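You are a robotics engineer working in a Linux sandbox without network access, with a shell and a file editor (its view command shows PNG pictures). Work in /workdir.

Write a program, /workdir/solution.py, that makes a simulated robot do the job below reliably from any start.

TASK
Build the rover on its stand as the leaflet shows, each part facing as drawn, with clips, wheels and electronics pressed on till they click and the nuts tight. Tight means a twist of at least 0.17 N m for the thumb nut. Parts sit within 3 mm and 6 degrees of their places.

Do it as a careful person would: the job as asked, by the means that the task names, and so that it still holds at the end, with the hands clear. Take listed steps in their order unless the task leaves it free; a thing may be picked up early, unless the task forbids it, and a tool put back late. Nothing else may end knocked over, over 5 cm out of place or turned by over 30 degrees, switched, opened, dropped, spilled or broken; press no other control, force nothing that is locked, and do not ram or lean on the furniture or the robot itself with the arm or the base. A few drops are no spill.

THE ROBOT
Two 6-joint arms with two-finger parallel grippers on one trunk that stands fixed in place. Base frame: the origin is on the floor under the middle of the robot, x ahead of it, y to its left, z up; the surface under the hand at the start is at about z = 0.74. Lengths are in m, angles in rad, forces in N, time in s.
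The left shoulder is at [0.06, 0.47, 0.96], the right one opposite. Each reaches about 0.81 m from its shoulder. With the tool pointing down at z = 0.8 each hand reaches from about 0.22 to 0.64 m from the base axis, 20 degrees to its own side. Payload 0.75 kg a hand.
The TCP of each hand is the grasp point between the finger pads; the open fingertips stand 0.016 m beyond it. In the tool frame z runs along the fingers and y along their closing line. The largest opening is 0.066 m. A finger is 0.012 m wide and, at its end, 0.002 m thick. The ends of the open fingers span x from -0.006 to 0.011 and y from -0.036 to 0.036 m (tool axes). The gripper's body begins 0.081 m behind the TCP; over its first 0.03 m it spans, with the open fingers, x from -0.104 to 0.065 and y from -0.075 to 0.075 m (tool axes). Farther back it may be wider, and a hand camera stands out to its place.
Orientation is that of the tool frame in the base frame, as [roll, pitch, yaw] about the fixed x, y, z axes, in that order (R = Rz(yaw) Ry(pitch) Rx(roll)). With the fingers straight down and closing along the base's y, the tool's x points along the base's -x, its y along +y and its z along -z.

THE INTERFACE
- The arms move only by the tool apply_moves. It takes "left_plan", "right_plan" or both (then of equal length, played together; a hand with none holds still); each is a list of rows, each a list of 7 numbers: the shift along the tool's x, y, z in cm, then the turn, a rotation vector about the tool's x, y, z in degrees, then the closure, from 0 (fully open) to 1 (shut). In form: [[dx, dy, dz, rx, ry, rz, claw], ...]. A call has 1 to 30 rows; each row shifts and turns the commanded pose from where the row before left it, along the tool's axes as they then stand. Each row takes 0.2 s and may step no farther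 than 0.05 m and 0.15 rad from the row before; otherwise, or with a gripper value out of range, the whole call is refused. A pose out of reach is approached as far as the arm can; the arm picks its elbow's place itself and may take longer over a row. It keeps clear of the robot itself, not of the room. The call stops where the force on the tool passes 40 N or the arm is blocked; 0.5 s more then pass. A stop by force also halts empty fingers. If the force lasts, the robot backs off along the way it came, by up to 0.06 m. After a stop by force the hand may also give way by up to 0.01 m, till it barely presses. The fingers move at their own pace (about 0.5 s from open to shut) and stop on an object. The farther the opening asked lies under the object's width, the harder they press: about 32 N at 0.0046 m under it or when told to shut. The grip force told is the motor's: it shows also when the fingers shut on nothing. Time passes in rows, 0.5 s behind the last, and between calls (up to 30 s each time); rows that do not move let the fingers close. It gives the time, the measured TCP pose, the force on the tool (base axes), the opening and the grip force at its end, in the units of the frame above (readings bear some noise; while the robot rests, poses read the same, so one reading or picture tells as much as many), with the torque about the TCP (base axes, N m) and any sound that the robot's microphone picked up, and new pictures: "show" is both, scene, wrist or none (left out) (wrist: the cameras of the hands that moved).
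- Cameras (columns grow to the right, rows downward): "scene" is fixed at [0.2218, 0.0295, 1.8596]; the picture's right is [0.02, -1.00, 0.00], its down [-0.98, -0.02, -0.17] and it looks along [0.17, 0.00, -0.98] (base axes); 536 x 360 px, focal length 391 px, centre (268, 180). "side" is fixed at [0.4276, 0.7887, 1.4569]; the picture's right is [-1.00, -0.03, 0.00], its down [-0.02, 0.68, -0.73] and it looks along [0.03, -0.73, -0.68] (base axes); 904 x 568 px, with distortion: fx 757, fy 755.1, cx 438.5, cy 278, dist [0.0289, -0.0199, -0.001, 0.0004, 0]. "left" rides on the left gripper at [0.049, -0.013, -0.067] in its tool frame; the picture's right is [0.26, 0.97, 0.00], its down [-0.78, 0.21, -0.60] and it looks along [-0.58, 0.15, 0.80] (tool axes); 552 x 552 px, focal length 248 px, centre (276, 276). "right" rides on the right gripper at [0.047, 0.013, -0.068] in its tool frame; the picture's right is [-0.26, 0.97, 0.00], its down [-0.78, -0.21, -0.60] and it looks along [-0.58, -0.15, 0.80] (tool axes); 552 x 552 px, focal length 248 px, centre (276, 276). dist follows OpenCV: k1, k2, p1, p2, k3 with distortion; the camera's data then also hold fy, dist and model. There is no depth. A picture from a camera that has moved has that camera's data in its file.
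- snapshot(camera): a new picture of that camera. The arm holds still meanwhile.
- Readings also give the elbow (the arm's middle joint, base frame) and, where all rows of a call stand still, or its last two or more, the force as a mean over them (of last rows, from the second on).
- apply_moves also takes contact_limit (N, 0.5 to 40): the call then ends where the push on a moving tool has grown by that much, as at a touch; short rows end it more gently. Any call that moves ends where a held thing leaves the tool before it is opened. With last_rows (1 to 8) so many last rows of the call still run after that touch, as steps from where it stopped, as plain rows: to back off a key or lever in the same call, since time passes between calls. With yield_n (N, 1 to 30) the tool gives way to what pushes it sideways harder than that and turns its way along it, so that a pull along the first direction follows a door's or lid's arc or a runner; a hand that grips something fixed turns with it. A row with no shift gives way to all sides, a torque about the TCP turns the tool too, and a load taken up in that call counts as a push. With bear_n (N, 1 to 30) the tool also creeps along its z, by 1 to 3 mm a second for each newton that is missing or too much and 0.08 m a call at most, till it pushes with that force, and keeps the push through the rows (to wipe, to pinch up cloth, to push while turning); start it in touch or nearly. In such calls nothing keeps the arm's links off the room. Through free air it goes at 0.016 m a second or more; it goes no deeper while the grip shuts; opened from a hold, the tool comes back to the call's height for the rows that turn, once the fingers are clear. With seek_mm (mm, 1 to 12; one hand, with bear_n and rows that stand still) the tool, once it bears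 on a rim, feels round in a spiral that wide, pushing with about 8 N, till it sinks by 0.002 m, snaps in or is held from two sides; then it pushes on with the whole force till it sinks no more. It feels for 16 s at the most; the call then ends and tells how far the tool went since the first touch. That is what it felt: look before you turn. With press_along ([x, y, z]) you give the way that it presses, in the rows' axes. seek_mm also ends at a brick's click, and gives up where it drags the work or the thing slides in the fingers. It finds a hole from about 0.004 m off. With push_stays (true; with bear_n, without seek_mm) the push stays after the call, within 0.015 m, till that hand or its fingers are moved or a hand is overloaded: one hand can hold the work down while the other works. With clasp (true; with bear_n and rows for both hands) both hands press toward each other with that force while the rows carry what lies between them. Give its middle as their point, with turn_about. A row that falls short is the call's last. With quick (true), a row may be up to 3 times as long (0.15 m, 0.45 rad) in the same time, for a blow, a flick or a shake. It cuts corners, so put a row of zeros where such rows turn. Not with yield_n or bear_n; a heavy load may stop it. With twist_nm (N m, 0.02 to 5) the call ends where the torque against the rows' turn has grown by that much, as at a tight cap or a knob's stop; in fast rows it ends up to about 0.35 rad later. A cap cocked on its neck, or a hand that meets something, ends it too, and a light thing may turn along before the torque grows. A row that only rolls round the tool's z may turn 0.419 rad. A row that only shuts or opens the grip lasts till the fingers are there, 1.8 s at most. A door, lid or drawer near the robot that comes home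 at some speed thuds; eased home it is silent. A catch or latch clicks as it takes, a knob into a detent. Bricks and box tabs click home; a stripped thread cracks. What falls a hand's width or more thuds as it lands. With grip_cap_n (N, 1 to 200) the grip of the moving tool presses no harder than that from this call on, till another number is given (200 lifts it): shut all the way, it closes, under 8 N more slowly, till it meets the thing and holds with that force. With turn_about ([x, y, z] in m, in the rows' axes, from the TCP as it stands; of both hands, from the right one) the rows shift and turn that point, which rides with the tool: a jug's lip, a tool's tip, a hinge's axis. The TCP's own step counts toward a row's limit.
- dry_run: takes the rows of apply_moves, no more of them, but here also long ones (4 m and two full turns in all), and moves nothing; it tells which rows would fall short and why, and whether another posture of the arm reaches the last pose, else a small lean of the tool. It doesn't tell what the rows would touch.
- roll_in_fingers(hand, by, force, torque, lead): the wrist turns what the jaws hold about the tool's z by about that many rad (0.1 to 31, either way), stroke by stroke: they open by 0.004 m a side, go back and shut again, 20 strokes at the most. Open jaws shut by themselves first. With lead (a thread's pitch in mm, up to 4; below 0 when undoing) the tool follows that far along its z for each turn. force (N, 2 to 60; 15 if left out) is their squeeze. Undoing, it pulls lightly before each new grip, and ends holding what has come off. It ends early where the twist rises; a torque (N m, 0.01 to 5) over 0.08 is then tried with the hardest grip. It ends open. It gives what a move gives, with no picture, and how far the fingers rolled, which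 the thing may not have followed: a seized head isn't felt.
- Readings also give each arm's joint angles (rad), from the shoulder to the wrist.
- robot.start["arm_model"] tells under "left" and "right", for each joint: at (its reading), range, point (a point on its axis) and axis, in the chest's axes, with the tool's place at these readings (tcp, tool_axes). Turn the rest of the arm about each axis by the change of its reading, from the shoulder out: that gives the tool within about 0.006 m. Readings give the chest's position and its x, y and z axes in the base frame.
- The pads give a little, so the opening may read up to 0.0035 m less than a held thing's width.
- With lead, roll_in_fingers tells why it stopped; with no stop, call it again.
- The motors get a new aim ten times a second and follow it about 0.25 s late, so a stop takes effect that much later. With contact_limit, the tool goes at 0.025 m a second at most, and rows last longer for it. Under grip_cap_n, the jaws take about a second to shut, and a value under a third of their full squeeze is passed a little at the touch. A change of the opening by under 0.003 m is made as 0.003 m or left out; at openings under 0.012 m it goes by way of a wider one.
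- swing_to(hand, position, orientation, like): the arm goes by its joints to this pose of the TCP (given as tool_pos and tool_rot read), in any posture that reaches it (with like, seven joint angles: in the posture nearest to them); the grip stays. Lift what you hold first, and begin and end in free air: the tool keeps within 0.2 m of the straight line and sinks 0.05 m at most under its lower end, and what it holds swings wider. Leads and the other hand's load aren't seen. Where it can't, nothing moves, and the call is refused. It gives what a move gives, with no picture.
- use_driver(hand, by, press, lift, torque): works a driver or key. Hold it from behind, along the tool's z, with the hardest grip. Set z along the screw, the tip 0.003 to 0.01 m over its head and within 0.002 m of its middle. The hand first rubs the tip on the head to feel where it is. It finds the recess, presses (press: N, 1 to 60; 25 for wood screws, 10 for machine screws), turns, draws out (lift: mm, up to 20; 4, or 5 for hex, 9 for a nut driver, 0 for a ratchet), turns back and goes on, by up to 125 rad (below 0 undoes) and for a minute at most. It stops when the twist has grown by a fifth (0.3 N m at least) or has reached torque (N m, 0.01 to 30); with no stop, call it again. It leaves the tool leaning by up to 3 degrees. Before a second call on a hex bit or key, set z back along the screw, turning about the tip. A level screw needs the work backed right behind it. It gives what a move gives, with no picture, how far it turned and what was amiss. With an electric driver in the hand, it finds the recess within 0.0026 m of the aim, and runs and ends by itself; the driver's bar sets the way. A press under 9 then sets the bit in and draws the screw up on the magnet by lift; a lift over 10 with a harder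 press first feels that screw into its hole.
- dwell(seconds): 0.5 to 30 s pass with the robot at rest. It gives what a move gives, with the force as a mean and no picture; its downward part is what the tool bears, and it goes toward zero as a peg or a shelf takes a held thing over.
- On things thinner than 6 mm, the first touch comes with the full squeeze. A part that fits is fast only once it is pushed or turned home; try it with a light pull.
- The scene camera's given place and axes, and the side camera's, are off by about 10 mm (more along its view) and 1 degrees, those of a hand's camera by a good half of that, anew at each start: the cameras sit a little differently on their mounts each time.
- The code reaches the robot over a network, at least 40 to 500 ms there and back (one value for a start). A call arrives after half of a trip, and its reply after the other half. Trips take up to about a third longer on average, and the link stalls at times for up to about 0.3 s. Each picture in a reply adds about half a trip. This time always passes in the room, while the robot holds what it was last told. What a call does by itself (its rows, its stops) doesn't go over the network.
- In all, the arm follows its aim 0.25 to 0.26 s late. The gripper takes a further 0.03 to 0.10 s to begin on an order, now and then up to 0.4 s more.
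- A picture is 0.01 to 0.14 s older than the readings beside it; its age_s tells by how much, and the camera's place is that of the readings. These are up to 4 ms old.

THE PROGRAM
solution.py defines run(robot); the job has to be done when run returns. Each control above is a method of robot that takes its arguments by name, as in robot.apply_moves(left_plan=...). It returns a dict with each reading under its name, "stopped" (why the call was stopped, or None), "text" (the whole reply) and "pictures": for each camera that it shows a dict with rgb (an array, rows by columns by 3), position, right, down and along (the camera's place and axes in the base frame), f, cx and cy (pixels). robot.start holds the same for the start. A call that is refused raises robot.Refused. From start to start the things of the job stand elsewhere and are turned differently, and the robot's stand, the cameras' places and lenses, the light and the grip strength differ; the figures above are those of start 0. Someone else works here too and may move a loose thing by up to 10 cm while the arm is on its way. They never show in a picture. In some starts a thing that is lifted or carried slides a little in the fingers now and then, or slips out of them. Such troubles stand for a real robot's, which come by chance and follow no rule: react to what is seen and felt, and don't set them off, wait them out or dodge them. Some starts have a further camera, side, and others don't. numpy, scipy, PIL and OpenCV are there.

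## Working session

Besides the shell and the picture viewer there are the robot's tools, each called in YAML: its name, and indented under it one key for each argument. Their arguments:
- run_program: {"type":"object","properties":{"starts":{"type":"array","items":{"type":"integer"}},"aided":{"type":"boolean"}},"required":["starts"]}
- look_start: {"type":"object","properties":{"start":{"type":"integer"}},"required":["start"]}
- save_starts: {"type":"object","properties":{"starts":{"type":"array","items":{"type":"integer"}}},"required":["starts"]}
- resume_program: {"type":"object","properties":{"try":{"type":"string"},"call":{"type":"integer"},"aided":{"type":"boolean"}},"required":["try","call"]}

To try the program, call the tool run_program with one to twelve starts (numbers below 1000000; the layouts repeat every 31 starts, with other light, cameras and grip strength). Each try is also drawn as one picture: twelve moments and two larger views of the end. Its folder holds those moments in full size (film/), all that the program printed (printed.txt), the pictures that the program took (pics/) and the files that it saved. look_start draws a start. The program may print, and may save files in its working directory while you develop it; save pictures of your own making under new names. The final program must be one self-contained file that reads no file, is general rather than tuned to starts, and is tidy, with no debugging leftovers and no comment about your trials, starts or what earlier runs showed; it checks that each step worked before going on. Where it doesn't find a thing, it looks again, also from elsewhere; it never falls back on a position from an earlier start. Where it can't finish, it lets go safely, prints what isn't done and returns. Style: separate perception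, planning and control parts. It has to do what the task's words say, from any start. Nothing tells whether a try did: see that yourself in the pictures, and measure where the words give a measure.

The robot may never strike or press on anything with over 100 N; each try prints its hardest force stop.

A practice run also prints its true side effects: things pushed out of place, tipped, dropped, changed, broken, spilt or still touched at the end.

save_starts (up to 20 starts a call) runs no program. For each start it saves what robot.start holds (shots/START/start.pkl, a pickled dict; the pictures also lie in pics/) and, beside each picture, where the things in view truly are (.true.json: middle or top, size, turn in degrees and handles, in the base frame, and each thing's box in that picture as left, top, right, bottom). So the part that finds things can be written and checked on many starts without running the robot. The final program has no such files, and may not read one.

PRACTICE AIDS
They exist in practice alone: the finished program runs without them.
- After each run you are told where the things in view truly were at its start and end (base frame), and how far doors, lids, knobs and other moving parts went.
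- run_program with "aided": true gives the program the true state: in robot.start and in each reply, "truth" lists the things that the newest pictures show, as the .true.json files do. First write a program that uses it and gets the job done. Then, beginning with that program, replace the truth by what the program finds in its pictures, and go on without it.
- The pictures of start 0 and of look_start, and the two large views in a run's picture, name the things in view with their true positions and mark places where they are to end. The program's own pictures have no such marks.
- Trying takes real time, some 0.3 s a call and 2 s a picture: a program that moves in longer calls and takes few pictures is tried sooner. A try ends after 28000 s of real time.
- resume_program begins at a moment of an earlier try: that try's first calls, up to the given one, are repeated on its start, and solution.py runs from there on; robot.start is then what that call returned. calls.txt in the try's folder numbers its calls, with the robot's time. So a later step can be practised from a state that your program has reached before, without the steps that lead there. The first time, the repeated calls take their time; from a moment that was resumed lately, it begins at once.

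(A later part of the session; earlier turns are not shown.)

```bash
cd /workdir; cat src/i_handling.py
```

```text
class Fitting:
    """A held part on its way into a seat."""

    def __init__(self, visit, host):
        self.arm, self.load, self.seat, self.host = visit.arm, visit.arm.held, visit.stop.seat, host
        self.within = inv(host.T) @ self.load.kind.nearest(host.T @ self.seat.T, visit.T @ self.load.T)
        self.way = host.T[:3, :3] @ self.seat.way
        self.tips, self.planned = apply(inv(self.within) @ self.seat.T, self.seat.tips), visit.T

    def tip(self):
        """The middle of the points that touch first, in the tool's frame."""
        return apply(self.load.T, self.tips.mean(0))

    def aim(self, short, aside=0, turn=0.0):
        """The tool's pose with the part so far short of home, shifted aside and turned about its way."""
        home = self.host.T @ self.within
        return pose(aside - self.way * short) @ spin(turn * self.way, apply(home, self.tips.mean(0))) @ home @ inv(self.load.T)

    def push(self, force):
        return force * self.host.T[:3, :3] @ (self.seat.way + self.seat.lean)

    def strayed(self):
        """Whether the part has shifted so much in the fingers that the hand would leave its planned way."""
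        miss = gap(self.planned @ pose(PAD), self.aim(0) @ pose(PAD))
        return norm(miss[:3]) > 9 or norm(miss[3:]) > 12 * DEG

    def misses(self):
        return apply(self.host.T @ self.within, self.tips) - apply(self.arm.tool() @ self.load.T, self.tips)

    def short(self):
        """How far the hindmost tip is from home."""
        return (self.misses() @ self.way).max()

    def aside(self):
        miss = self.misses().mean(0)
        return self.way * (self.way @ miss) - miss


class Handler(Station):
    """Takes parts up and puts them down or into their seats."""

    def pinpoint(self, picture, part):
        """Makes sure that a part is where the map has it, or finds it close by."""
        poses = [spin(angle * DEG * EZ, part.middle()) @ part.T for angle in (0, -12, 12)]
        others = [other for other in self.world.parts if other is not part]
        results = []
        for T in [part.T] + [T for _, T in match_poses(picture, part.shape, poses, 12, others)[:2]]:
            trial = Part(part.kind, T)
            fit = Fit([(picture, trial)], [Finder.tie(trial)], others).run(6, 400)
            results.append((fit.quality(trial)[0] + 0.05 * (T is part.T), trial.T))
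        quality, T = max(results, key=lambda entry: entry[0])
        shift = np.abs(apply(T, part.shape.corners) - apply(part.kind.nearest(part.T, T), part.shape.corners)).max()
        note("pinpoint", part.kind.name, round(quality, 2), round(shift, 1))  #D
        if quality < 0.35:
            part.absences = 9
            raise Trouble(f"the {part.kind.name} is not where it was")
        if shift > 2.5:
            self.world.moved(part, T)

    def take(self, visit, part):
        arm, grasp, grip = visit.arm, visit.grasp, inv(part.T) @ visit.T
        square = inv(part.T) @ part.kind.nearest(part.T, visit.T @ inv(grasp.T)) @ grasp.T
        arm.set_opening(grasp.opening)
        self.go(arm, straight(arm.chain, visit.T, 40 * EZ)[-1], still=2, show="wrist")
        picture = arm.picture()
        self.pinpoint(picture, part)
        self.world.observe(picture, part, True)
        note_look(self, arm, picture, part)  #D
        arm.close_in(part.T @ grip, PAD, -EZ, [16], show="wrist")
        self.look(arm, part)
        arm.close_in(part.T @ grip, PAD, -EZ, [10, 4, 0])
        note("at grasp", apply(part.T @ grip, PAD) - apply(arm.tool(), PAD))  #D
        arm.set_opening(0, show="wrist")
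        if abs(arm.opening - grasp.width + 1.5) > 4:
            arm.set_opening(grasp.opening)
            part.absences = 9
            raise Trouble(f"the {part.kind.name} is not properly between the fingers")
        self.world.remove(part)
        arm.held = Load(part.kind, inv(arm.tool()) @ part.T, square, grasp.width)
        arm.held.settle(arm.picture(), self.world.parts)
        rover = Room([other.solid() for other in self.world.parts if other.seat or other.kind is STAND])
        if part.seat is None and Router(arm.chain, arm.bodies()[1:], rover).headroom(arm.tool(), 0 * EZ) < 3:
            arm.glide(pose(self.router(arm).sidestep(arm.tool())) @ arm.tool())
        arm.glide(pose(1.2 * visit.stop.out) @ arm.tool(), show="wrist")
        self.look(arm)

    def let_go(self, arm, opening, seat=None, levels=None):
        """Opens the fingers and lifts the hand. Returns the part that it leaves."""
        arm.relax()
        part = Part(arm.held.kind, arm.tool() @ arm.held.T, seat, levels)
        arm.set_opening(opening)
        arm.held = None
        self.world.parts.append(part)
        arm.glide(pose(35 * EZ) @ arm.tool(), show="wrist")
        return part

    def park(self, visit):
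        arm = visit.arm
        goal = arm.held.kind.nearest(visit.stop.T, visit.T @ arm.held.T)
        self.go(arm, straight(arm.chain, goal @ inv(arm.held.T), 18 * EZ)[-1], still=2, show="wrist")
        self.look(arm)
        arm.close_in(goal @ inv(arm.held.T), PAD, -EZ, [6])
        arm.glide(pose(-2 * EZ) @ goal @ inv(arm.held.T))
        part = self.let_go(arm, visit.grasp.opening)
        part.T = part.kind.settled(part.T)
        picture = arm.picture()
        self.pinpoint(picture, part)
        self.world.observe(picture, part, True)
        note_look(self, arm, picture, part)  #D

    def rehearse(self, visit):
        """Looks at a host with the empty hand, from where a large load will hide it."""
        arm, seat = visit.arm, visit.stop.seat
        arm.set_opening(visit.grasp.opening)
        self.go(arm, straight(arm.chain, visit.T, (seat.depth + 8) * EZ)[-1], still=2, show="wrist")
        self.look(arm, self.world.of(seat.host)[0], True)

    def unload(self, arm):
        """Lays a load down as it hangs in the fingers, and looks how it came to lie."""
        T = plan_unloading(self.world, arm)
        if T is None:
            raise Trouble(f"there is no room to lay the {arm.held.kind.name} down")
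        self.go(arm, arm.chain.solve(pose(20 * EZ) @ T))
        arm.close_in(T, PAD, -EZ, [10, 4, 0])
        part = self.let_go(arm, arm.opening + 12)
        self.world.remove(part)
        self.search_around(part.middle())

    def enter(self, fitting, aside, turn):
        """Nears a seat and feels whether the held part goes in."""
        arm, depth, way = fitting.arm, fitting.seat.depth, fitting.way
        arm.close_in(fitting.aim(depth, aside, turn), fitting.tip(), way, [11, 7], show="wrist")
        self.look(arm, fitting.host)
        self.check_pose(fitting)
        arm.close_in(fitting.aim(depth, aside, turn), fitting.tip(), way, [4.5, 2])
        note("before", fitting.misses().mean(0), gap(arm.tool(), fitting.aim(depth))[3:] / DEG)  #D
        arm.glide(fitting.aim(depth - 7, aside, turn), step=2.5, show="wrist")
        self.look(arm, fitting.host)
        note("probe", aside, round(turn / DEG, 1), fitting.misses().mean(0), fitting.misses() @ way, arm.force)  #D
        return fitting.short() < depth - 2.3

    @staticmethod
    def check_pose(fitting):
        if fitting.strayed():
            raise Trouble(f"the {fitting.seat.kind.name} has shifted in the fingers")

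    def slide(self, fitting):
        """Moves a part that has entered its seat on, as far as it goes without force. Returns whether that is home."""
        seat = fitting.seat
        end = seat.slack - 2 if seat.fix in ("screw", "squeeze") else 0
        while fitting.short() > end + 1 and not fitting.arm.clicked():
            short = fitting.short()
            if seat.fix == "squeeze":
                fitting.arm.glide(fitting.aim(end - 1), step=3, push=fitting.push(2), show="wrist")
            else:
                fitting.arm.glide(fitting.aim(max(short - 12, end - 3), fitting.aside()), step=3, show="wrist")
            self.look(fitting.arm, fitting.host)
            note("advance", fitting.misses().mean(0), fitting.misses() @ fitting.way, fitting.arm.force)  #D
            if fitting.short() > short - 2:
                break
        return fitting.short() < fitting.seat.slack

    def press(self, fitting):
        """Pushes harder and harder till the part clicks or something gives way."""
        arm, seat = fitting.arm, fitting.seat
        arm.aim, rest, start = arm.reading, arm.posture(), apply(arm.tool(), PAD)
        for force in (6, 9, 12, 16, 20, 25):
            if arm.clicked() or norm(apply(arm.tool(), PAD) - start) > seat.slack + 2:
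                break
            arm.follow([rest], 2, push=fitting.push(force))
            note("push", force, arm.force, apply(arm.tool(), PAD) - start)  #D

    def back_out(self, fitting):
        """Draws the held part straight out of its seat."""
        arm = fitting.arm
        arm.glide(pose(fitting.way * min(fitting.short() - fitting.seat.depth - 16, 0)) @ arm.tool(), show="wrist")

    def insert(self, fitting):
        """Brings a held part home in its seat, trying places around the likeliest one."""
        arm, seat, presses = fitting.arm, fitting.seat, 0
        for aside, turn in search_pattern(fitting.way, norm(np.ptp(fitting.tips, axis=0))):
            if self.enter(fitting, aside, turn) and self.slide(fitting):
                if seat.fix != "click":
                    return
                self.press(fitting)
                presses += 1
            if seat.fix in ("click", "squeeze") and arm.clicked():
                return
            if presses == 2:
                break
            self.back_out(fitting)
            self.look(arm, fitting.host, True)
        arm.held.refused = True
        seat.failures.append(arm.tool())
        raise Trouble(f"the {seat.kind.name} does not go home in its seat")

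    def misfit(self, part, pictures):
        """How well pictures show a part near its seat, its pose, and how far off that is as a share of what is allowed."""
        host, others = self.world.of(part.seat.host)[0], [other for other in self.world.parts if other is not part]
        home, results = part.kind.nearest(host.T @ part.seat.T, part.T), []
        for T, reach, favour in ((home, 3, 0.05), (part.T, 8, 0)):
            trial = Part(part.kind, T)
            fit = Fit([(picture, trial) for picture in pictures], [Tie(trial, reach / 2, reach * 0.6 * DEG)], others).run(reach, 400)
            results.append((fit.quality(trial)[0] + favour, trial.T))
        quality, T = max(results, key=lambda entry: entry[0])
        miss = gap(home, part.kind.nearest(T, home))
        note("misfit", part.kind.name, len(pictures), round(quality, 2), miss * [1, 1, 1, 57, 57, 57])  #D
        return quality, T, max(norm(miss[:3]) / 3, norm(miss[3:]) / (6 * DEG))

    def confirm(self, arm, part, caught):
        """Makes sure that a part that was let go sits in its seat; in doubt it looks from two more sides.

        caught: whether it was heard or felt to take hold, so that only clear pictures can tell otherwise.
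        """
        host = self.world.of(part.seat.host)[0]
        pictures = [self.look(arm, host, True)[0]]
        quality, T, share = self.misfit(part, pictures)
        if quality < 0.42 or share > 0.7:
            outward = unit((part.middle() - arm.chain.shoulder) * [1, 1, 0])
            for side in SIDES:
                picture = self.view(arm, part.middle(), 140, unit(0.5 * outward + 0.6 * side * np.cross(EZ, outward) - EZ))
                if picture:
                    self.world.observe(picture, host, True)
                    note_look(self, arm, picture, host)  #D
                    pictures.append(picture)
            quality, T, share = self.misfit(part, pictures)
        if quality < (0.15 if caught else 0.33):
            self.world.remove(part)
            self.search_around(part.middle())
            raise Trouble(f"the {part.kind.name} is not in its seat")
        if share > (1.6 if caught else 1) and quality > 0.33:
            part.levels = [T]
            self.world.moved(part, T)
            raise Trouble(f"the {part.kind.name} sits askew")

    def mount(self, visit):
        arm, seat, host = visit.arm, visit.stop.seat, self.world.of(visit.stop.seat.host)[0]
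        fitting, arm.sounds = Fitting(visit, host), ""
        self.check_pose(fitting)
        self.go(arm, straight(arm.chain, fitting.aim(seat.depth + 12), 10 * EZ)[-1], still=2, show="wrist")
        self.look(arm, host, True)
        self.check_pose(fitting)
        try:
            self.insert(fitting)
        except Trouble:
            if arm.gripping() and not arm.clicked():
                arm.relax()
                self.back_out(fitting)
                raise
        note("seated", fitting.misses().mean(0))  #D
        part = self.let_go(arm, visit.grasp.opening, seat, [host.T @ seat.T])
        if seat.fix in ("screw", "squeeze"):
            self.look(arm, host, True)
        else:
            self.confirm(arm, part, arm.clicked())
            part.fast = seat.fix == "drop" or arm.clicked()

    def squeeze(self, wheel):
        """Presses a wheel home by pinching it together with its motor, which leaves the rover at rest."""
        host = self.world.of(wheel.seat.host)[0]
        home = Part(WHEEL, host.T @ wheel.seat.T)
        visits = plan_pinch(self.arms, home, self.world.obstacles(), WHEEL_AND_MOTOR)[1]
        if not visits:
            raise Trouble("no hand can press the wheel on")
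        arm, grip = visits[0].arm, inv(host.T) @ visits[0].T
        arm.set_opening(OPENING)
        self.go(arm, straight(arm.chain, host.T @ grip, 45 * EZ)[-1], still=2, show="wrist")
        self.look(arm, host)
        arm.close_in(host.T @ grip, PAD, -EZ, [30, 18], show="wrist")
        self.look(arm, host)
        arm.close_in(host.T @ grip, PAD, -EZ, [10, 4, 0])
        note("at squeeze", apply(host.T @ grip, PAD) - apply(arm.tool(), PAD), arm.hand, round(angle_between(grip[:3, 2], -EZ) / DEG))  #D
        arm.sounds = ""
        arm.set_opening(0)
        note("squeezed", apply(host.T @ grip, PAD) - apply(arm.tool(), PAD), arm.opening)  #D
        clicked, flush = arm.clicked(), 47 < arm.opening < 50
        arm.set_opening(OPENING)
        arm.glide(pose(45 * EZ) @ arm.tool(), show="wrist")
        self.confirm(arm, wheel, clicked)
        if not clicked and not flush:
            raise Trouble("the wheel does not click")
        wheel.fast = True

    def regrip(self, arm, nut, height, path):
        """Takes the open fingers along a path over a nut on its post, and shuts them on it at the end."""
        arm.glide(*(pose((height + 11) * EZ) @ nut.T @ tool for tool in path), step=5, turn=0.15, show="wrist")
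        self.look(arm, nut)
        arm.close_in(pose(height * EZ) @ nut.T @ path[-1], PAD, -EZ, [8, 5, 2.5, 0] if arm.lost else [4, 0])
        note("regrip", apply(pose(height * EZ) @ nut.T @ path[-1], PAD) - apply(arm.tool(), PAD))  #D
        arm.set_opening(0)
        if abs(arm.opening - 22.6) > 2.5:
            raise Trouble("the thumb nut is not properly between the fingers")

    def screw(self, nut):
        """Turns a nut down its post till the twist rises, tightens it, and feels once more that it holds."""
        arm, stroke = plan_stroke(self.world, self.arms, nut)
        if arm is None:
            raise Trouble("no hand can turn the thumb nut")
        arm.set_opening(32)
        self.go(arm, straight(arm.chain, nut.T @ stroke[0], 25 * EZ)[-1], still=2, show="wrist")
        self.look(arm, nut, True)
        arm.close_in(nut.T @ stroke[0], PAD, -EZ, [19])
        stage, at = 0, 0
        while stage < 3:
            if nut.turned > 1.6 * THREAD_TURN:
                raise Trouble("the thumb nut does not get tight")
            height = max(THREAD_TURN - nut.turned, 0) * THREAD_LEAD + (nut.levels[0] - nut.T)[2, 3] - 0.5
            self.regrip(arm, nut, height, stroke[at::-1])
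            poses = pose((height - 1) * EZ) @ nut.T @ stroke[1:]
            stalled = arm.wind(poses[:5], TIGHT_TWIST) if stage == 1 else arm.wind(poses, SEATED_TWIST)
            at = int(np.argmin([norm(gap(nut.T @ tool, arm.tool())[3:]) for tool in stroke]))
            nut.turned += at * STROKE_STEP
            stage = stage + 1 if stage == 1 or stalled and nut.turned > 0.8 * THREAD_TURN else 0
            note("turn", round(nut.turned, 1), stalled, stage, at, apply(pose(height * EZ) @ nut.T @ stroke[at], PAD) - apply(arm.tool(), PAD), round(arm.opening, 1), [(t['yaw'], t['centre'][2]) for t in arm.reply.get('truth', []) if 'nut' in t['name'] and norm(t['centre'][:2] - nut.T[:2, 3] / 1000) < 0.02])  #D
            arm.set_opening(32)
        arm.glide(pose(30 * EZ) @ arm.tool(), show="wrist")
        self.look(arm, nut)
        self.confirm(arm, nut, True)
        nut.fast = True
```

```bash
cd /workdir; cat src/j_build.py src/h_job.py
```

```text
class Builder(Handler):
    """Works through the leaflet."""

    def __init__(self, robot):
        super().__init__(robot)
        self.seats = [seat for step in assembly_steps() for seat in step]
        self.cleared, self.searches, self.prepared, self.retired = set(), 0, False, False

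    def host_pose(self, kind):
        """Where a host is, or where it will be."""
        seated = [part for part in self.world.of(kind) if not part.loose()]
        seat = next((seat for seat in self.seats if seat.kind is kind), None)
        return seated[0].T if seated else self.host_pose(seat.host) @ seat.T

    def goals(self, seats):
        return [Stop(self.host_pose(seat.host), seat) for seat in seats]

    def filled(self, seat):
        return any(part.seat is seat and part.fast for part in self.world.parts)

    def open_seats(self, kind):
        return [seat for seat in self.seats if seat.kind is kind and not self.filled(seat)]

    def holder(self):
        return next((arm for arm in self.arms if arm.held), None)

    def put_aside(self, part, keep_out=(), depth=0):
        """Moves a part to a free place from which it can later go to its seat."""
        goals = self.goals(self.open_seats(part.kind))
        _, visits = plan_transfers(self.world, self.arms, part, goals, aside=True, keep_out=keep_out)
        if not visits:
            raise Trouble(f"no way to put the {part.kind.name} aside")
        if self.make_way(part, visits[:2], keep_out, depth + 1):
            self.take(visits[0], part)
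            self.park(visits[1])

    def make_way(self, part, visits, keep_out=(), depth=0):
        """True if nothing is in the way of the visits; otherwise it puts one thing aside."""
        blockers = [blocker for visit in visits for blocker in visit.blockers if blocker is not part]
        if blockers and depth > 2:
            raise Trouble("too many things are in the way")
        if blockers:
            self.put_aside(blockers[0], [*keep_out, *(thing for visit in visits for thing in visit.space(part.kind))], depth)
        return not blockers

    def endangered(self, part):
        """Whether a loose part lies where the rover is to be, or where it will be out of the hands' reach in its turn."""
        kinds, stand = [seat.kind for seat in self.seats], self.world.of(STAND)[0]
        earlier = self.seats[:kinds.index(part.kind)]
        if not earlier or norm(part.middle() - stand.middle()) > 260:
            return False
        if clearance(part.solid(), Thing(rover_shadow(len(earlier) >= kinds.index(WHEEL)), stand.T)) < 8:
            return True
        fixed = [thing for thing in self.world.obstacles() if thing.part is None or not thing.part.loose()]
        rover = [Thing(seat.kind.body, self.host_pose(seat.host) @ seat.T) for seat in earlier if not self.filled(seat)]
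        return plan_pinch(self.arms, part, fixed + rover)[0] > plan_pinch(self.arms, part, fixed)[0] + 4

    def clear_stand(self):
        """True if no loose part is endangered by the rover; otherwise it puts one aside."""
        for part in self.world.parts:
            if part.loose() and part not in self.cleared:
                if self.endangered(part):
                    self.put_aside(part)
                    return False
                self.cleared.add(part)
        return True

    def choose(self, seat):
        """The part that is easiest to bring to a seat, and the visits for that. One that sits there amiss comes first."""
        if not self.candidates(seat):
            self.take_stock([seat.kind])
        best, goals = (np.inf, [], None), self.goals([seat])
        for part in sorted(self.candidates(seat), key=lambda part: part.middle()[1] * np.sign(seat.T[0, 3])):
            if best[0] > 2 * Transfers.TRANSFER:
                best = min(best, (*plan_transfers(self.world, self.arms, part, goals), part), key=lambda entry: entry[0])
        if not best[1]:
            for part in self.candidates(seat):
                self.search_around(part.middle(), part)
            raise Trouble(f"no {seat.kind.name} can be brought to its seat")
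        return best[2], best[1]

    def candidates(self, seat):
        parts = self.world.of(seat.kind)
        return [part for part in parts if part.seat is seat] or [part for part in parts if part.loose()]

    def put(self, visit):
        if visit.stop.seat:
            self.mount(visit)
        else:
            self.park(visit)

    def go_on_with(self, arm, seat):
        """Finds a new way for a part that is still in a hand."""
        load, due = arm.held, arm.held.kind is seat.kind
        goals = self.goals([seat] if due else self.open_seats(load.kind))
        visits = [] if load.absences else plan_transfers(self.world, self.arms, load, goals, arm, load.refused or not due)[1]
        if visits and not visits[0].blockers:
            self.put(visits[0])
        else:
            self.unload(arm)

    def advance(self, seat):
        """Makes one transfer toward filling a seat."""
        if self.holder():
            return self.go_on_with(self.holder(), seat)
        self.update_map()
        for part in self.world.parts:
            if part.seat is seat and seat.fix in ("screw", "squeeze"):
                return self.screw(part) if seat.fix == "screw" else self.squeeze(part)
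        if self.clear_stand():
            part, visits = self.choose(seat)
            if self.make_way(part, visits):
                if visits[1].stop.seat and part.kind in (CHASSIS, DECK) and part.loose():
                    self.rehearse(visits[1])
                self.take(visits[0], part)
                self.put(visits[1])

    def recover(self):
        """Gets the empty hands clear after a trouble, and looks for a part that has left the fingers."""
        for arm in self.arms:
            dropped = arm.held is not None and not arm.gripping()
            if arm.lost:
                arm.relax()
            if dropped:
                arm.held = None
            if arm.held is None and arm.closure == 1:
                arm.set_opening(arm.opening + 10)
                arm.glide(pose(30 * EZ) @ arm.tool())
                arm.set_opening(max(arm.opening, 35))
            if dropped:
                self.search_around(apply(arm.tool(), PAD))

    def persist(self, step, done, patience):
        """Repeats a step till it has done its work, recovering from so many troubles. Returns whether it has."""
        troubled = False
        for _ in range(patience + 20):
            if done() or patience < 0:
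                break
            try:
                if troubled:
                    self.recover()
                troubled = False
                step()
            except (Trouble, self.robot.Refused) as trouble:
                print(f"Trouble: {trouble}")
                note("TROUBLE", trouble)  #D
                troubled, patience = True, patience - 1
            if not troubled: checkpoint(self)  #D
        return done()

    def fill(self, seat):
        return self.persist(lambda: self.advance(seat), lambda: self.filled(seat), 8)

    def prepare(self):
        """Calibrates the arms and maps the table. A nut may lie hidden under the deck till that is taken away."""
        if not self.world.sightings:
            self.searches += 1
            self.get_bearings(self.searches % 2 == 0)
        self.take_stock(KIT, (0, 1))
        self.take_stock(set(KIT) - {NUT}, (2,))
        self.prepared = True

    def retire(self):
        """Lays down what a hand still holds, and takes both hands away from the table."""
        self.recover()
        if self.holder():
            self.unload(self.holder())
        for arm in self.arms:
            self.go(arm, arm.home)
        self.retired = True

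    def work(self):
        """Builds the rover as far as it can, and tells what is not done."""
        if self.persist(self.prepare, lambda: self.prepared, 3):
            all(self.fill(seat) for seat in self.seats)
        self.persist(self.retire, lambda: self.retired, 2)
        undone = [seat.kind.name for seat in self.seats if not self.filled(seat)]
        print("Not done: " + ", ".join(undone) if undone else "The rover is built.")


def run(robot):
    Builder(robot).work()


# ======================================================================================
# The job
# ======================================================================================

class Station:
    """Both arms and their map: looking and getting about."""

    def __init__(self, robot):
        self.robot = robot
        self.arms = [Arm(robot, hand) for hand in HANDS]
        self.world = World([arm.calibration for arm in self.arms])

    def router(self, arm):
        return Router(arm.chain, arm.bodies(), Room(self.world.obstacles()))

    def go(self, arm, q, **options):
        """Takes an arm to a posture by a free way, after sending the other one home."""
        for other in self.arms:
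            if other is not arm and np.abs(other.posture() - other.home).max() > 0.2 and q is not arm.home:
                self.go(other, other.home)
        legs = self.router(arm).route(arm.posture(), q)
        if legs is None:
            raise Trouble("no free way")
        if not arm.travel(legs, **options):
            raise Trouble("the arm was stopped on its way")

    def view(self, arm, target, distance, direction=-EZ, roll=None):
        """A picture of a point from about that far and that direction, or None if there is no such place."""
        router = self.router(arm)
        for q in viewpoints(arm.chain, arm.calibration.mount(), target, distance, direction, arm.posture(), roll)[:60]:
            if router.margin([q], 25) >= 25:
                self.go(arm, q, still=2, show="wrist")
                return arm.picture()
        return None

    def look(self, arm, focus=None, thorough=False):
        """Updates what the hand holds and where the arm is from a new picture. Returns it and the parts' qualities."""
        picture = arm.picture()
        if arm.held:
            arm.held.absences = (arm.held.absences + 1) * (arm.held.follow(picture, self.world.parts) < 0.22)
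            if arm.held.absences: note_look(self, arm, picture, focus); note("LOAD UNSEEN")  #D
            if not arm.gripping() or arm.held.absences > 1:
                raise Trouble(f"the {arm.held.kind.name} has slipped")
        qualities = self.world.observe(picture, focus, thorough)
        note_look(self, arm, picture, focus)  #D
        return picture, qualities

    def overview(self, by_hand):
        """Pictures of the whole table, from the fixed cameras or from high up with the hands' ones."""
        if by_hand:
            views = [self.view(arm, np.array([520, 0, TABLE_Z]), 480, unit(0.45 * EX - EZ)) for arm in self.arms]
            return [picture for picture in views if picture]
        for arm in self.arms:
            arm.swing(arm.home)
        cameras = [name for name in ("scene", "side") if name in self.robot.start["pictures"]]
        return [Picture(self.robot.snapshot(camera=name)["pictures"][name]) for name in cameras]

    def get_bearings(self, by_hand):
        """Finds the leaflet and the stand, and calibrates both arms on the stand."""
        pictures = self.overview(by_hand)
        leaflet = self.world.of(LEAFLET)[0] if self.world.of(LEAFLET) else find_leaflet(pictures)
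        stand = leaflet and find_stand(pictures, [leaflet])
        if not stand:
            raise Trouble("the leaflet and the stand are not to be seen")
        note("leaflet", leaflet.T[:3, 3], "stand", stand.T[:3, 3])  #D
        self.world.parts = [leaflet, stand]
        self.world.table = np.vstack([stand.middle(), apply(leaflet.T, [(0, -200, 0), (0, 200, 0)])])
        for arm in self.arms:
            outward = unit((stand.middle() - arm.chain.shoulder) * [1, 1, 0])
            aside = np.cross(EZ, outward)
            views = [(260, 0.3, 0, 0), (230, 0.4, 0.5, 1.3), (230, 0.4, -0.5, -1.3), (230, 1.0, 0, 0), (220, 0.7, 0, 2.6)]
            pictures = [self.view(arm, stand.middle(), distance, unit(out * outward + side * aside - EZ), roll)
                        for distance, out, side, roll in views]
            pictures = [picture for picture in pictures if picture]
            arm.calibration.find_fingers(pictures)
            for picture in pictures:
                picture.screen()
                quality = follow_up(picture, stand, 80, [leaflet])
                note("stand view", round(quality, 2), gap(picture.T, arm.calibration.camera(picture.reading)))  #D
                if quality > 0.4:
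                    self.world.register(picture, 2, [stand])
                    self.world.adjust(5)
            if sum(sighting.calibration is arm.calibration for sighting in self.world.sightings) < 2:
                self.world.sightings = []
                raise Trouble("the stand is not where it seemed to be")

    def survey(self, round_number):
        """Pictures of the whole table; later rounds look from nearer and from other sides."""
        xs, ys, distance = ((290, 450, 600, 720), (70, 270, 470), 290)
        if round_number:
            xs, ys, distance = ((270, 400, 530, 660), (30 + 40 * round_number, 220, 380, 540), 215)
        pictures = []
        for arm in self.arms[::-1]:
            side = np.sign(arm.chain.shoulder[1])
            for row, y in enumerate(ys):
                for x in xs[::(-1) ** row]:
                    direction = unit([0.35 * bool(round_number), (0, 0.35, -0.35)[round_number] * side, -1])
                    pictures.append(self.view(arm, np.array([x, y * side, TABLE_Z]), distance, direction))
        return [picture for picture in pictures if picture]

    def missing(self):
        """How many parts of each kind are not on the map."""
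        counts = {kind: count - len(self.world.of(kind)) - sum(arm.holds(kind) for arm in self.arms)
                  for kind, count in KIT.items()}
        return {kind: count for kind, count in counts.items() if count > 0}

    def wanted(self):
        """What to look for, and how many of each: the missing parts and holders, the large ones first."""
        wanted = [*self.missing().items(), *((kind, 1) for kind in HOLDERS if not self.world.of(kind))]
        return sorted(wanted, key=lambda entry: -entry[0].shape.radius)

    def take_stock(self, needed, rounds=(0, 1, 2)):
        """Looks over the table till all parts of the needed kinds are on the map."""
        for round_number in rounds:
            if not set(needed) & set(self.missing()):
                return
            finder = Finder(self.world, self.survey(round_number))
            finder.tighten(reach=6)
            for kind, count in self.wanted():
                if finder.find(kind, count) and kind in (CHASSIS, DECK, MOTOR):
                    finder.tighten()
            finder.tighten()

    def nearest_arm(self, point):
        return min(self.arms, key=lambda arm: norm(point - arm.chain.shoulder) + 500 * bool(arm.held))

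    def search_around(self, spot, doubted=None):
        """Looks around a place from several sides, and enters what is missing from the map there."""
        arm, target = self.nearest_arm(spot), np.array([*spot[:2], TABLE_Z])
        outward = unit((target - arm.chain.shoulder) * [1, 1, 0])
        shifts = [70 * rot(a * DEG * EZ) @ outward for a in (0, 120, 240)]
        pictures = [self.view(arm, target + shift, 225, unit(0.45 * outward - shift / 200 - EZ)) for shift in shifts]
        finder = Finder(self.world, [picture for picture in pictures + [self.view(arm, target, 180)] if picture])
        finder.tighten()
        if doubted and doubted.absences:
            self.world.remove(doubted)
        for kind, count in self.wanted():
            finder.find(kind, count)
        finder.tighten()

    def update_map(self):
        """Finds again the parts that are not fast and that pictures no longer show in their places."""
        for part in list(self.world.parts):
            if part.kind in KIT and not part.fast and part.absences >= 3:
                self.search_around(part.middle(), part)
```

```bash
cd /workdir; cat src/g_control.py
```

```text
# ======================================================================================
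# Control: one arm
# ======================================================================================

class Trouble(Exception):
    """A step did not go as planned."""


class Arm:
    """Moves one arm by its joints, allowing for their give and friction. Poses and postures are true ones."""

    STIFFNESS = np.array([45.0, 250, 230, 12, 115, 12])
    SAG = np.array([0, 2.85, 2.0, 0, 4.0, 0]) / 1000
    FRICTION = np.array([2.0, 3.5, 3.0, 1.0, 1.0, 2.0]) / 1000
    LOAD_FRICTION = np.array([0, 1.35, 0.2, 0, 0, 0]) / 1000
    DEADBAND = np.array([0.25, 0.5, 0.5, 1.0, 1.0, 2.0]) / 1000

    def __init__(self, robot, hand):
        self.robot, self.hand, side = robot, hand, 1 if hand == "left" else -1
        self.signs = np.array([-side, 1, 1, -side, 1, -side])
        self.chain = Chain((60, 470 * side, 960))
        self.home = np.array([0.35 * side, -0.5, 2.2, 0, 1.4, 0])
        self.closure, self.bias, self.held, self.sounds = 0.0, np.eye(4), None, ""
        self.read(robot.start)
        mount = inv(self.chain.tool(self.reading)) @ Picture(robot.start["pictures"][hand]).T
        self.calibration = Calibration(self.chain, mount)
        self.restart(self.reading, True)

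    def restart(self, command, lost):
        """Takes a posture for the robot's own aim. lost: whether that is only a guess."""
        self.aim, self.command, self.told, self.lost = self.reading, command, self.chain.tool(command), lost

    def read(self, reply):
        """Takes over a reply's readings; the tool's pose sharpens the joint angles."""
        q = np.array(reply[self.hand + "_joint angles"])[[0, 1, 3, 4, 5, 6]] * self.signs
        told = pose(np.array(reply[self.hand + "_tool_pos"]) * 1000,
                    Rotation.from_euler("xyz", reply[self.hand + "_tool_rot"]).as_matrix())
        origins, axes, _, T = self.chain.links(q)
        weights = np.repeat([1 / 0.08, 1 / 0.001], 3)
        slope = carried_along(T[:3, 3], origins, axes).T * weights[:, None]
        self.reading = q + np.linalg.solve(slope.T @ slope + np.eye(6) / 0.001 ** 2, slope.T @ (gap(T, told) * weights))
        self.opening = reply[self.hand + "_width"] * 1000
        self.force = np.array(reply.get(self.hand + "_mean force") or reply[self.hand + "_ft_force"])
        self.reply, self.sounds = reply, self.sounds + str(reply.get("heard") or "")
        if reply.get('heard'): note('HEARD', reply['heard'])  #D

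    def posture(self):
        return self.calibration.true(self.reading)

    def tool(self):
        return self.chain.tool(self.posture())

    def clicked(self):
        """Whether the last thing heard was a part snapping in, and not one popping off."""
        return self.sounds.rfind("snap") > self.sounds.rfind("pop")

    def gripping(self):
        """Whether the fingers are shut on something."""
        return self.closure == 1 and self.opening > 2.5

    def lead(self, q, way):
        """How far the command has to lie beyond a posture that is reached in this direction."""
        torque = self.chain.links(q)[2]
        drag = way * (self.FRICTION + self.LOAD_FRICTION * np.abs(torque))
        return drag - self.SAG * torque

    def swing(self, command):
        """Sets the robot's own aim outright. Only in free air."""
        T = self.chain.tool(command)
        self.read(self.robot.swing_to(hand=self.hand, position=(T[:3, 3] / 1000).tolist(),
                                      orientation=Rotation.from_matrix(T[:3, :3]).as_euler("xyz").tolist(),
                                      like=np.insert(command * self.signs, 2, 0).tolist()))
        self.restart(command, False)

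    def spaced(self, commands):
        """Commanded postures, with more between them where a row would be too long."""
        spaced, last = [], self.command
        for command in commands:
            for count in itertools.count(1):
                postures = last + (command - last) * np.linspace(0, 1, count + 1)[:, None]
                poses = self.chain.tool(postures)
                steps = np.array([gap(np.eye(4), inv(a) @ b) for a, b in zip(poses, poses[1:])])
                if np.linalg.norm(steps[:, :3], axis=1).max() < 48 and np.linalg.norm(steps[:, 3:], axis=1).max() < 0.145:
                    break
            spaced, last = spaced + list(postures[1:]), command
        return spaced

    def row(self, command):
        """The next row, toward a commanded posture. Rows count to two decimals; the rest goes into later ones."""
        step = gap(np.eye(4), inv(self.told) @ self.chain.tool(command))
        shift, turn = np.round(step[:3] / 10, 2), np.round(step[3:] / DEG, 2)
        self.command, self.told = command, self.told @ pose(shift * 10, rot(turn * DEG))
        return [float(value) for value in (*shift, *turn, self.closure)]

    def send(self, commands, **options):
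        """Plays commanded postures. Returns False if the robot stopped or fell short."""
        commands = self.spaced(commands)
        while commands:
            count = 30 if len(commands) > 34 else len(commands) if len(commands) <= 30 else len(commands) - 5
            rows, commands = [self.row(command) for command in commands[:count]], commands[count:]
            reply = self.robot.apply_moves(**{self.hand + "_plan": rows}, **({} if commands else options))
            self.read(reply)
            if reply["stopped"] or "out of reach" in reply["text"] or "would meet" in reply["text"]:
                note("STOPPED", self.hand, reply["stopped"] or reply["text"][:300].replace("\n", " "))  #D
                self.restart(self.reading + self.lead(self.reading, 0) / 2, True)
                return False
        return True

    def follow(self, path, still=0, push=None, **options):
        """Goes through postures, a row for each. push: a force (N) at the fingertips that swells meanwhile, then ends."""
        command, commands = self.command, []
        for goal in self.calibration.reading(np.array(path)):
            way = np.where(np.abs(goal - self.aim) > self.DEADBAND, np.sign(goal - self.aim), 0)
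            self.aim = np.where(way, goal, self.aim)
            low, high = self.aim + self.lead(self.aim, -1), self.aim + self.lead(self.aim, 1)
            command = np.where(way < 0, low, np.where(way > 0, high, np.clip(command, low, high)))
            commands.append(command)
        if push is not None:
            origins, axes, _, T = self.chain.links(self.aim)
            torque = carried_along(apply(T, FINGERTIP), origins, axes)[:, :3] @ push / 1000
            shares = np.r_[0, 0.35, 0.7, np.ones(len(commands) + 3), 0.5, 0]
            commands = list(commands + [command] * 8 + np.outer(shares, torque / self.STIFFNESS))
        return self.send(commands + commands[-1:] * still, **options)

    def paced(self, leg, speed):
        """Postures along a leg, a row apart, that start and end gently. Speed: mm a row."""
        leg = np.array(leg)
        fine = np.vstack([leg[:1]] + [sweep(a, b, 40)[1:] for a, b in zip(leg, leg[1:])])
        poses = self.chain.tool(fine)
        steps = np.array([gap(a, b) for a, b in zip(poses, poses[1:])])
        lengths = np.maximum(np.linalg.norm(steps[:, :3], axis=1) / speed, np.linalg.norm(steps[:, 3:], axis=1) / 0.14)
        marks = np.r_[0, np.cumsum(np.maximum(lengths, np.abs(np.diff(fine, axis=0)).max(1) / 0.2) + 1e-9)]
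        count = int(np.ceil(marks[-1] + 1.5))
        pace = np.minimum(1, 0.25 + 0.4 * np.minimum(np.arange(count), np.arange(count)[::-1]))
        at = np.cumsum(pace) / pace.sum() * marks[-1]
        return [np.array([np.interp(mark, marks, column) for column in fine.T]) for mark in at]

    def travel(self, legs, **options):
        if self.lost:
            with contextlib.suppress(self.robot.Refused):
                self.swing(self.reading + self.lead(self.reading, 0))
        self.bias = np.eye(4)
        return self.follow([q for leg in legs for q in self.paced(leg, 40)], **options)

    def glide(self, *poses, step=4.0, turn=0.05, still=2, **options):
        """Moves the tool straight from one nearby pose to the next, by about a step a row."""
        if not self.follow(self.line(poses, step, turn), still, **options):
            raise Trouble("the arm was stopped")

    def wind(self, poses, twist_nm):
        """Turns the tool through nearby poses. Returns whether the twist rose by so much that it ended there."""
        if self.follow(self.line(poses, 4.0, 0.15), twist_nm=twist_nm):
            return False
        if "torque grew" not in str(self.reply["stopped"]):
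            raise Trouble("the arm was stopped")
        self.relax()
        return True

    def line(self, poses, step, turn):
        first = self.calibration.true(self.aim)
        stops, path = [self.chain.tool(first)] + [self.bias @ T for T in poses], []
        for start, end in zip(stops, stops[1:]):
            miss = gap(start, end)
            count = int(max(norm(miss[:3]) / step, norm(miss[3:]) / turn)) + 1
            path += [blend(start, end, share) for share in np.linspace(0, 1, count + 1)[1:]]
        q = self.chain.solve(np.array(path))
        q[:, [3, 5]] = np.unwrap(np.vstack([first, q])[:, [3, 5]], axis=0)[1:]
        return np.clip(q, self.chain.LOW - 0.01, self.chain.HIGH + 0.01)

    def learn(self, point):
        """Allows from now on for how far the tool, at one of its points, fell short of its aim."""
        wanted = inv(self.bias) @ self.chain.tool(self.calibration.true(self.aim)) @ pose(point)
        miss = gap(self.tool() @ pose(point), wanted)
        self.bias = twist(miss * np.repeat([0.65, 0.5], 3), wanted[:3, 3]) @ self.bias

    def close_in(self, T, point, way, distances, **options):
        """Nears a pose in short steps through free air, each of which corrects the next."""
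        for distance in distances:
            self.glide(pose(-way * distance) @ T, **(options if distance == distances[-1] else {}))
            self.learn(point)

    def relax(self):
        """Takes back any push."""
        self.aim = self.reading
        self.send([self.reading + self.lead(self.reading, 0)] * 2)

    def set_opening(self, opening, **options):
        self.closure = float(np.clip(1 - opening / OPENING, 0, 1))
        self.send([self.command] * 2, **options)
        note("opening", opening, round(self.opening, 1), self.reply[self.hand + "_gripper_force"])  #D

    def picture(self):
        """The picture that came with the last move, or a new one."""
        data = (self.reply.get("pictures") or {}).get(self.hand) if self.reply is not self.robot.start else None
        if data is None:
            self.send([self.command] * 2, show="wrist")
            data = self.reply["pictures"].get(self.hand) or self.robot.snapshot(camera=self.hand)["pictures"][self.hand]
        self.reply = {**self.reply, "pictures": None}
        return WristPicture(data, self.calibration, self.reading, self.opening, self.held is not None)

    def holds(self, kind):
        return self.held is not None and self.held.kind is kind

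    def bodies(self):
        """The gripper and its load, in the tool's frame."""
        gripper = Thing(gripper_shape(self.hand, round(self.opening)), np.eye(4))
        return [gripper] + ([Thing(self.held.body, self.held.T)] if self.held else [])
```

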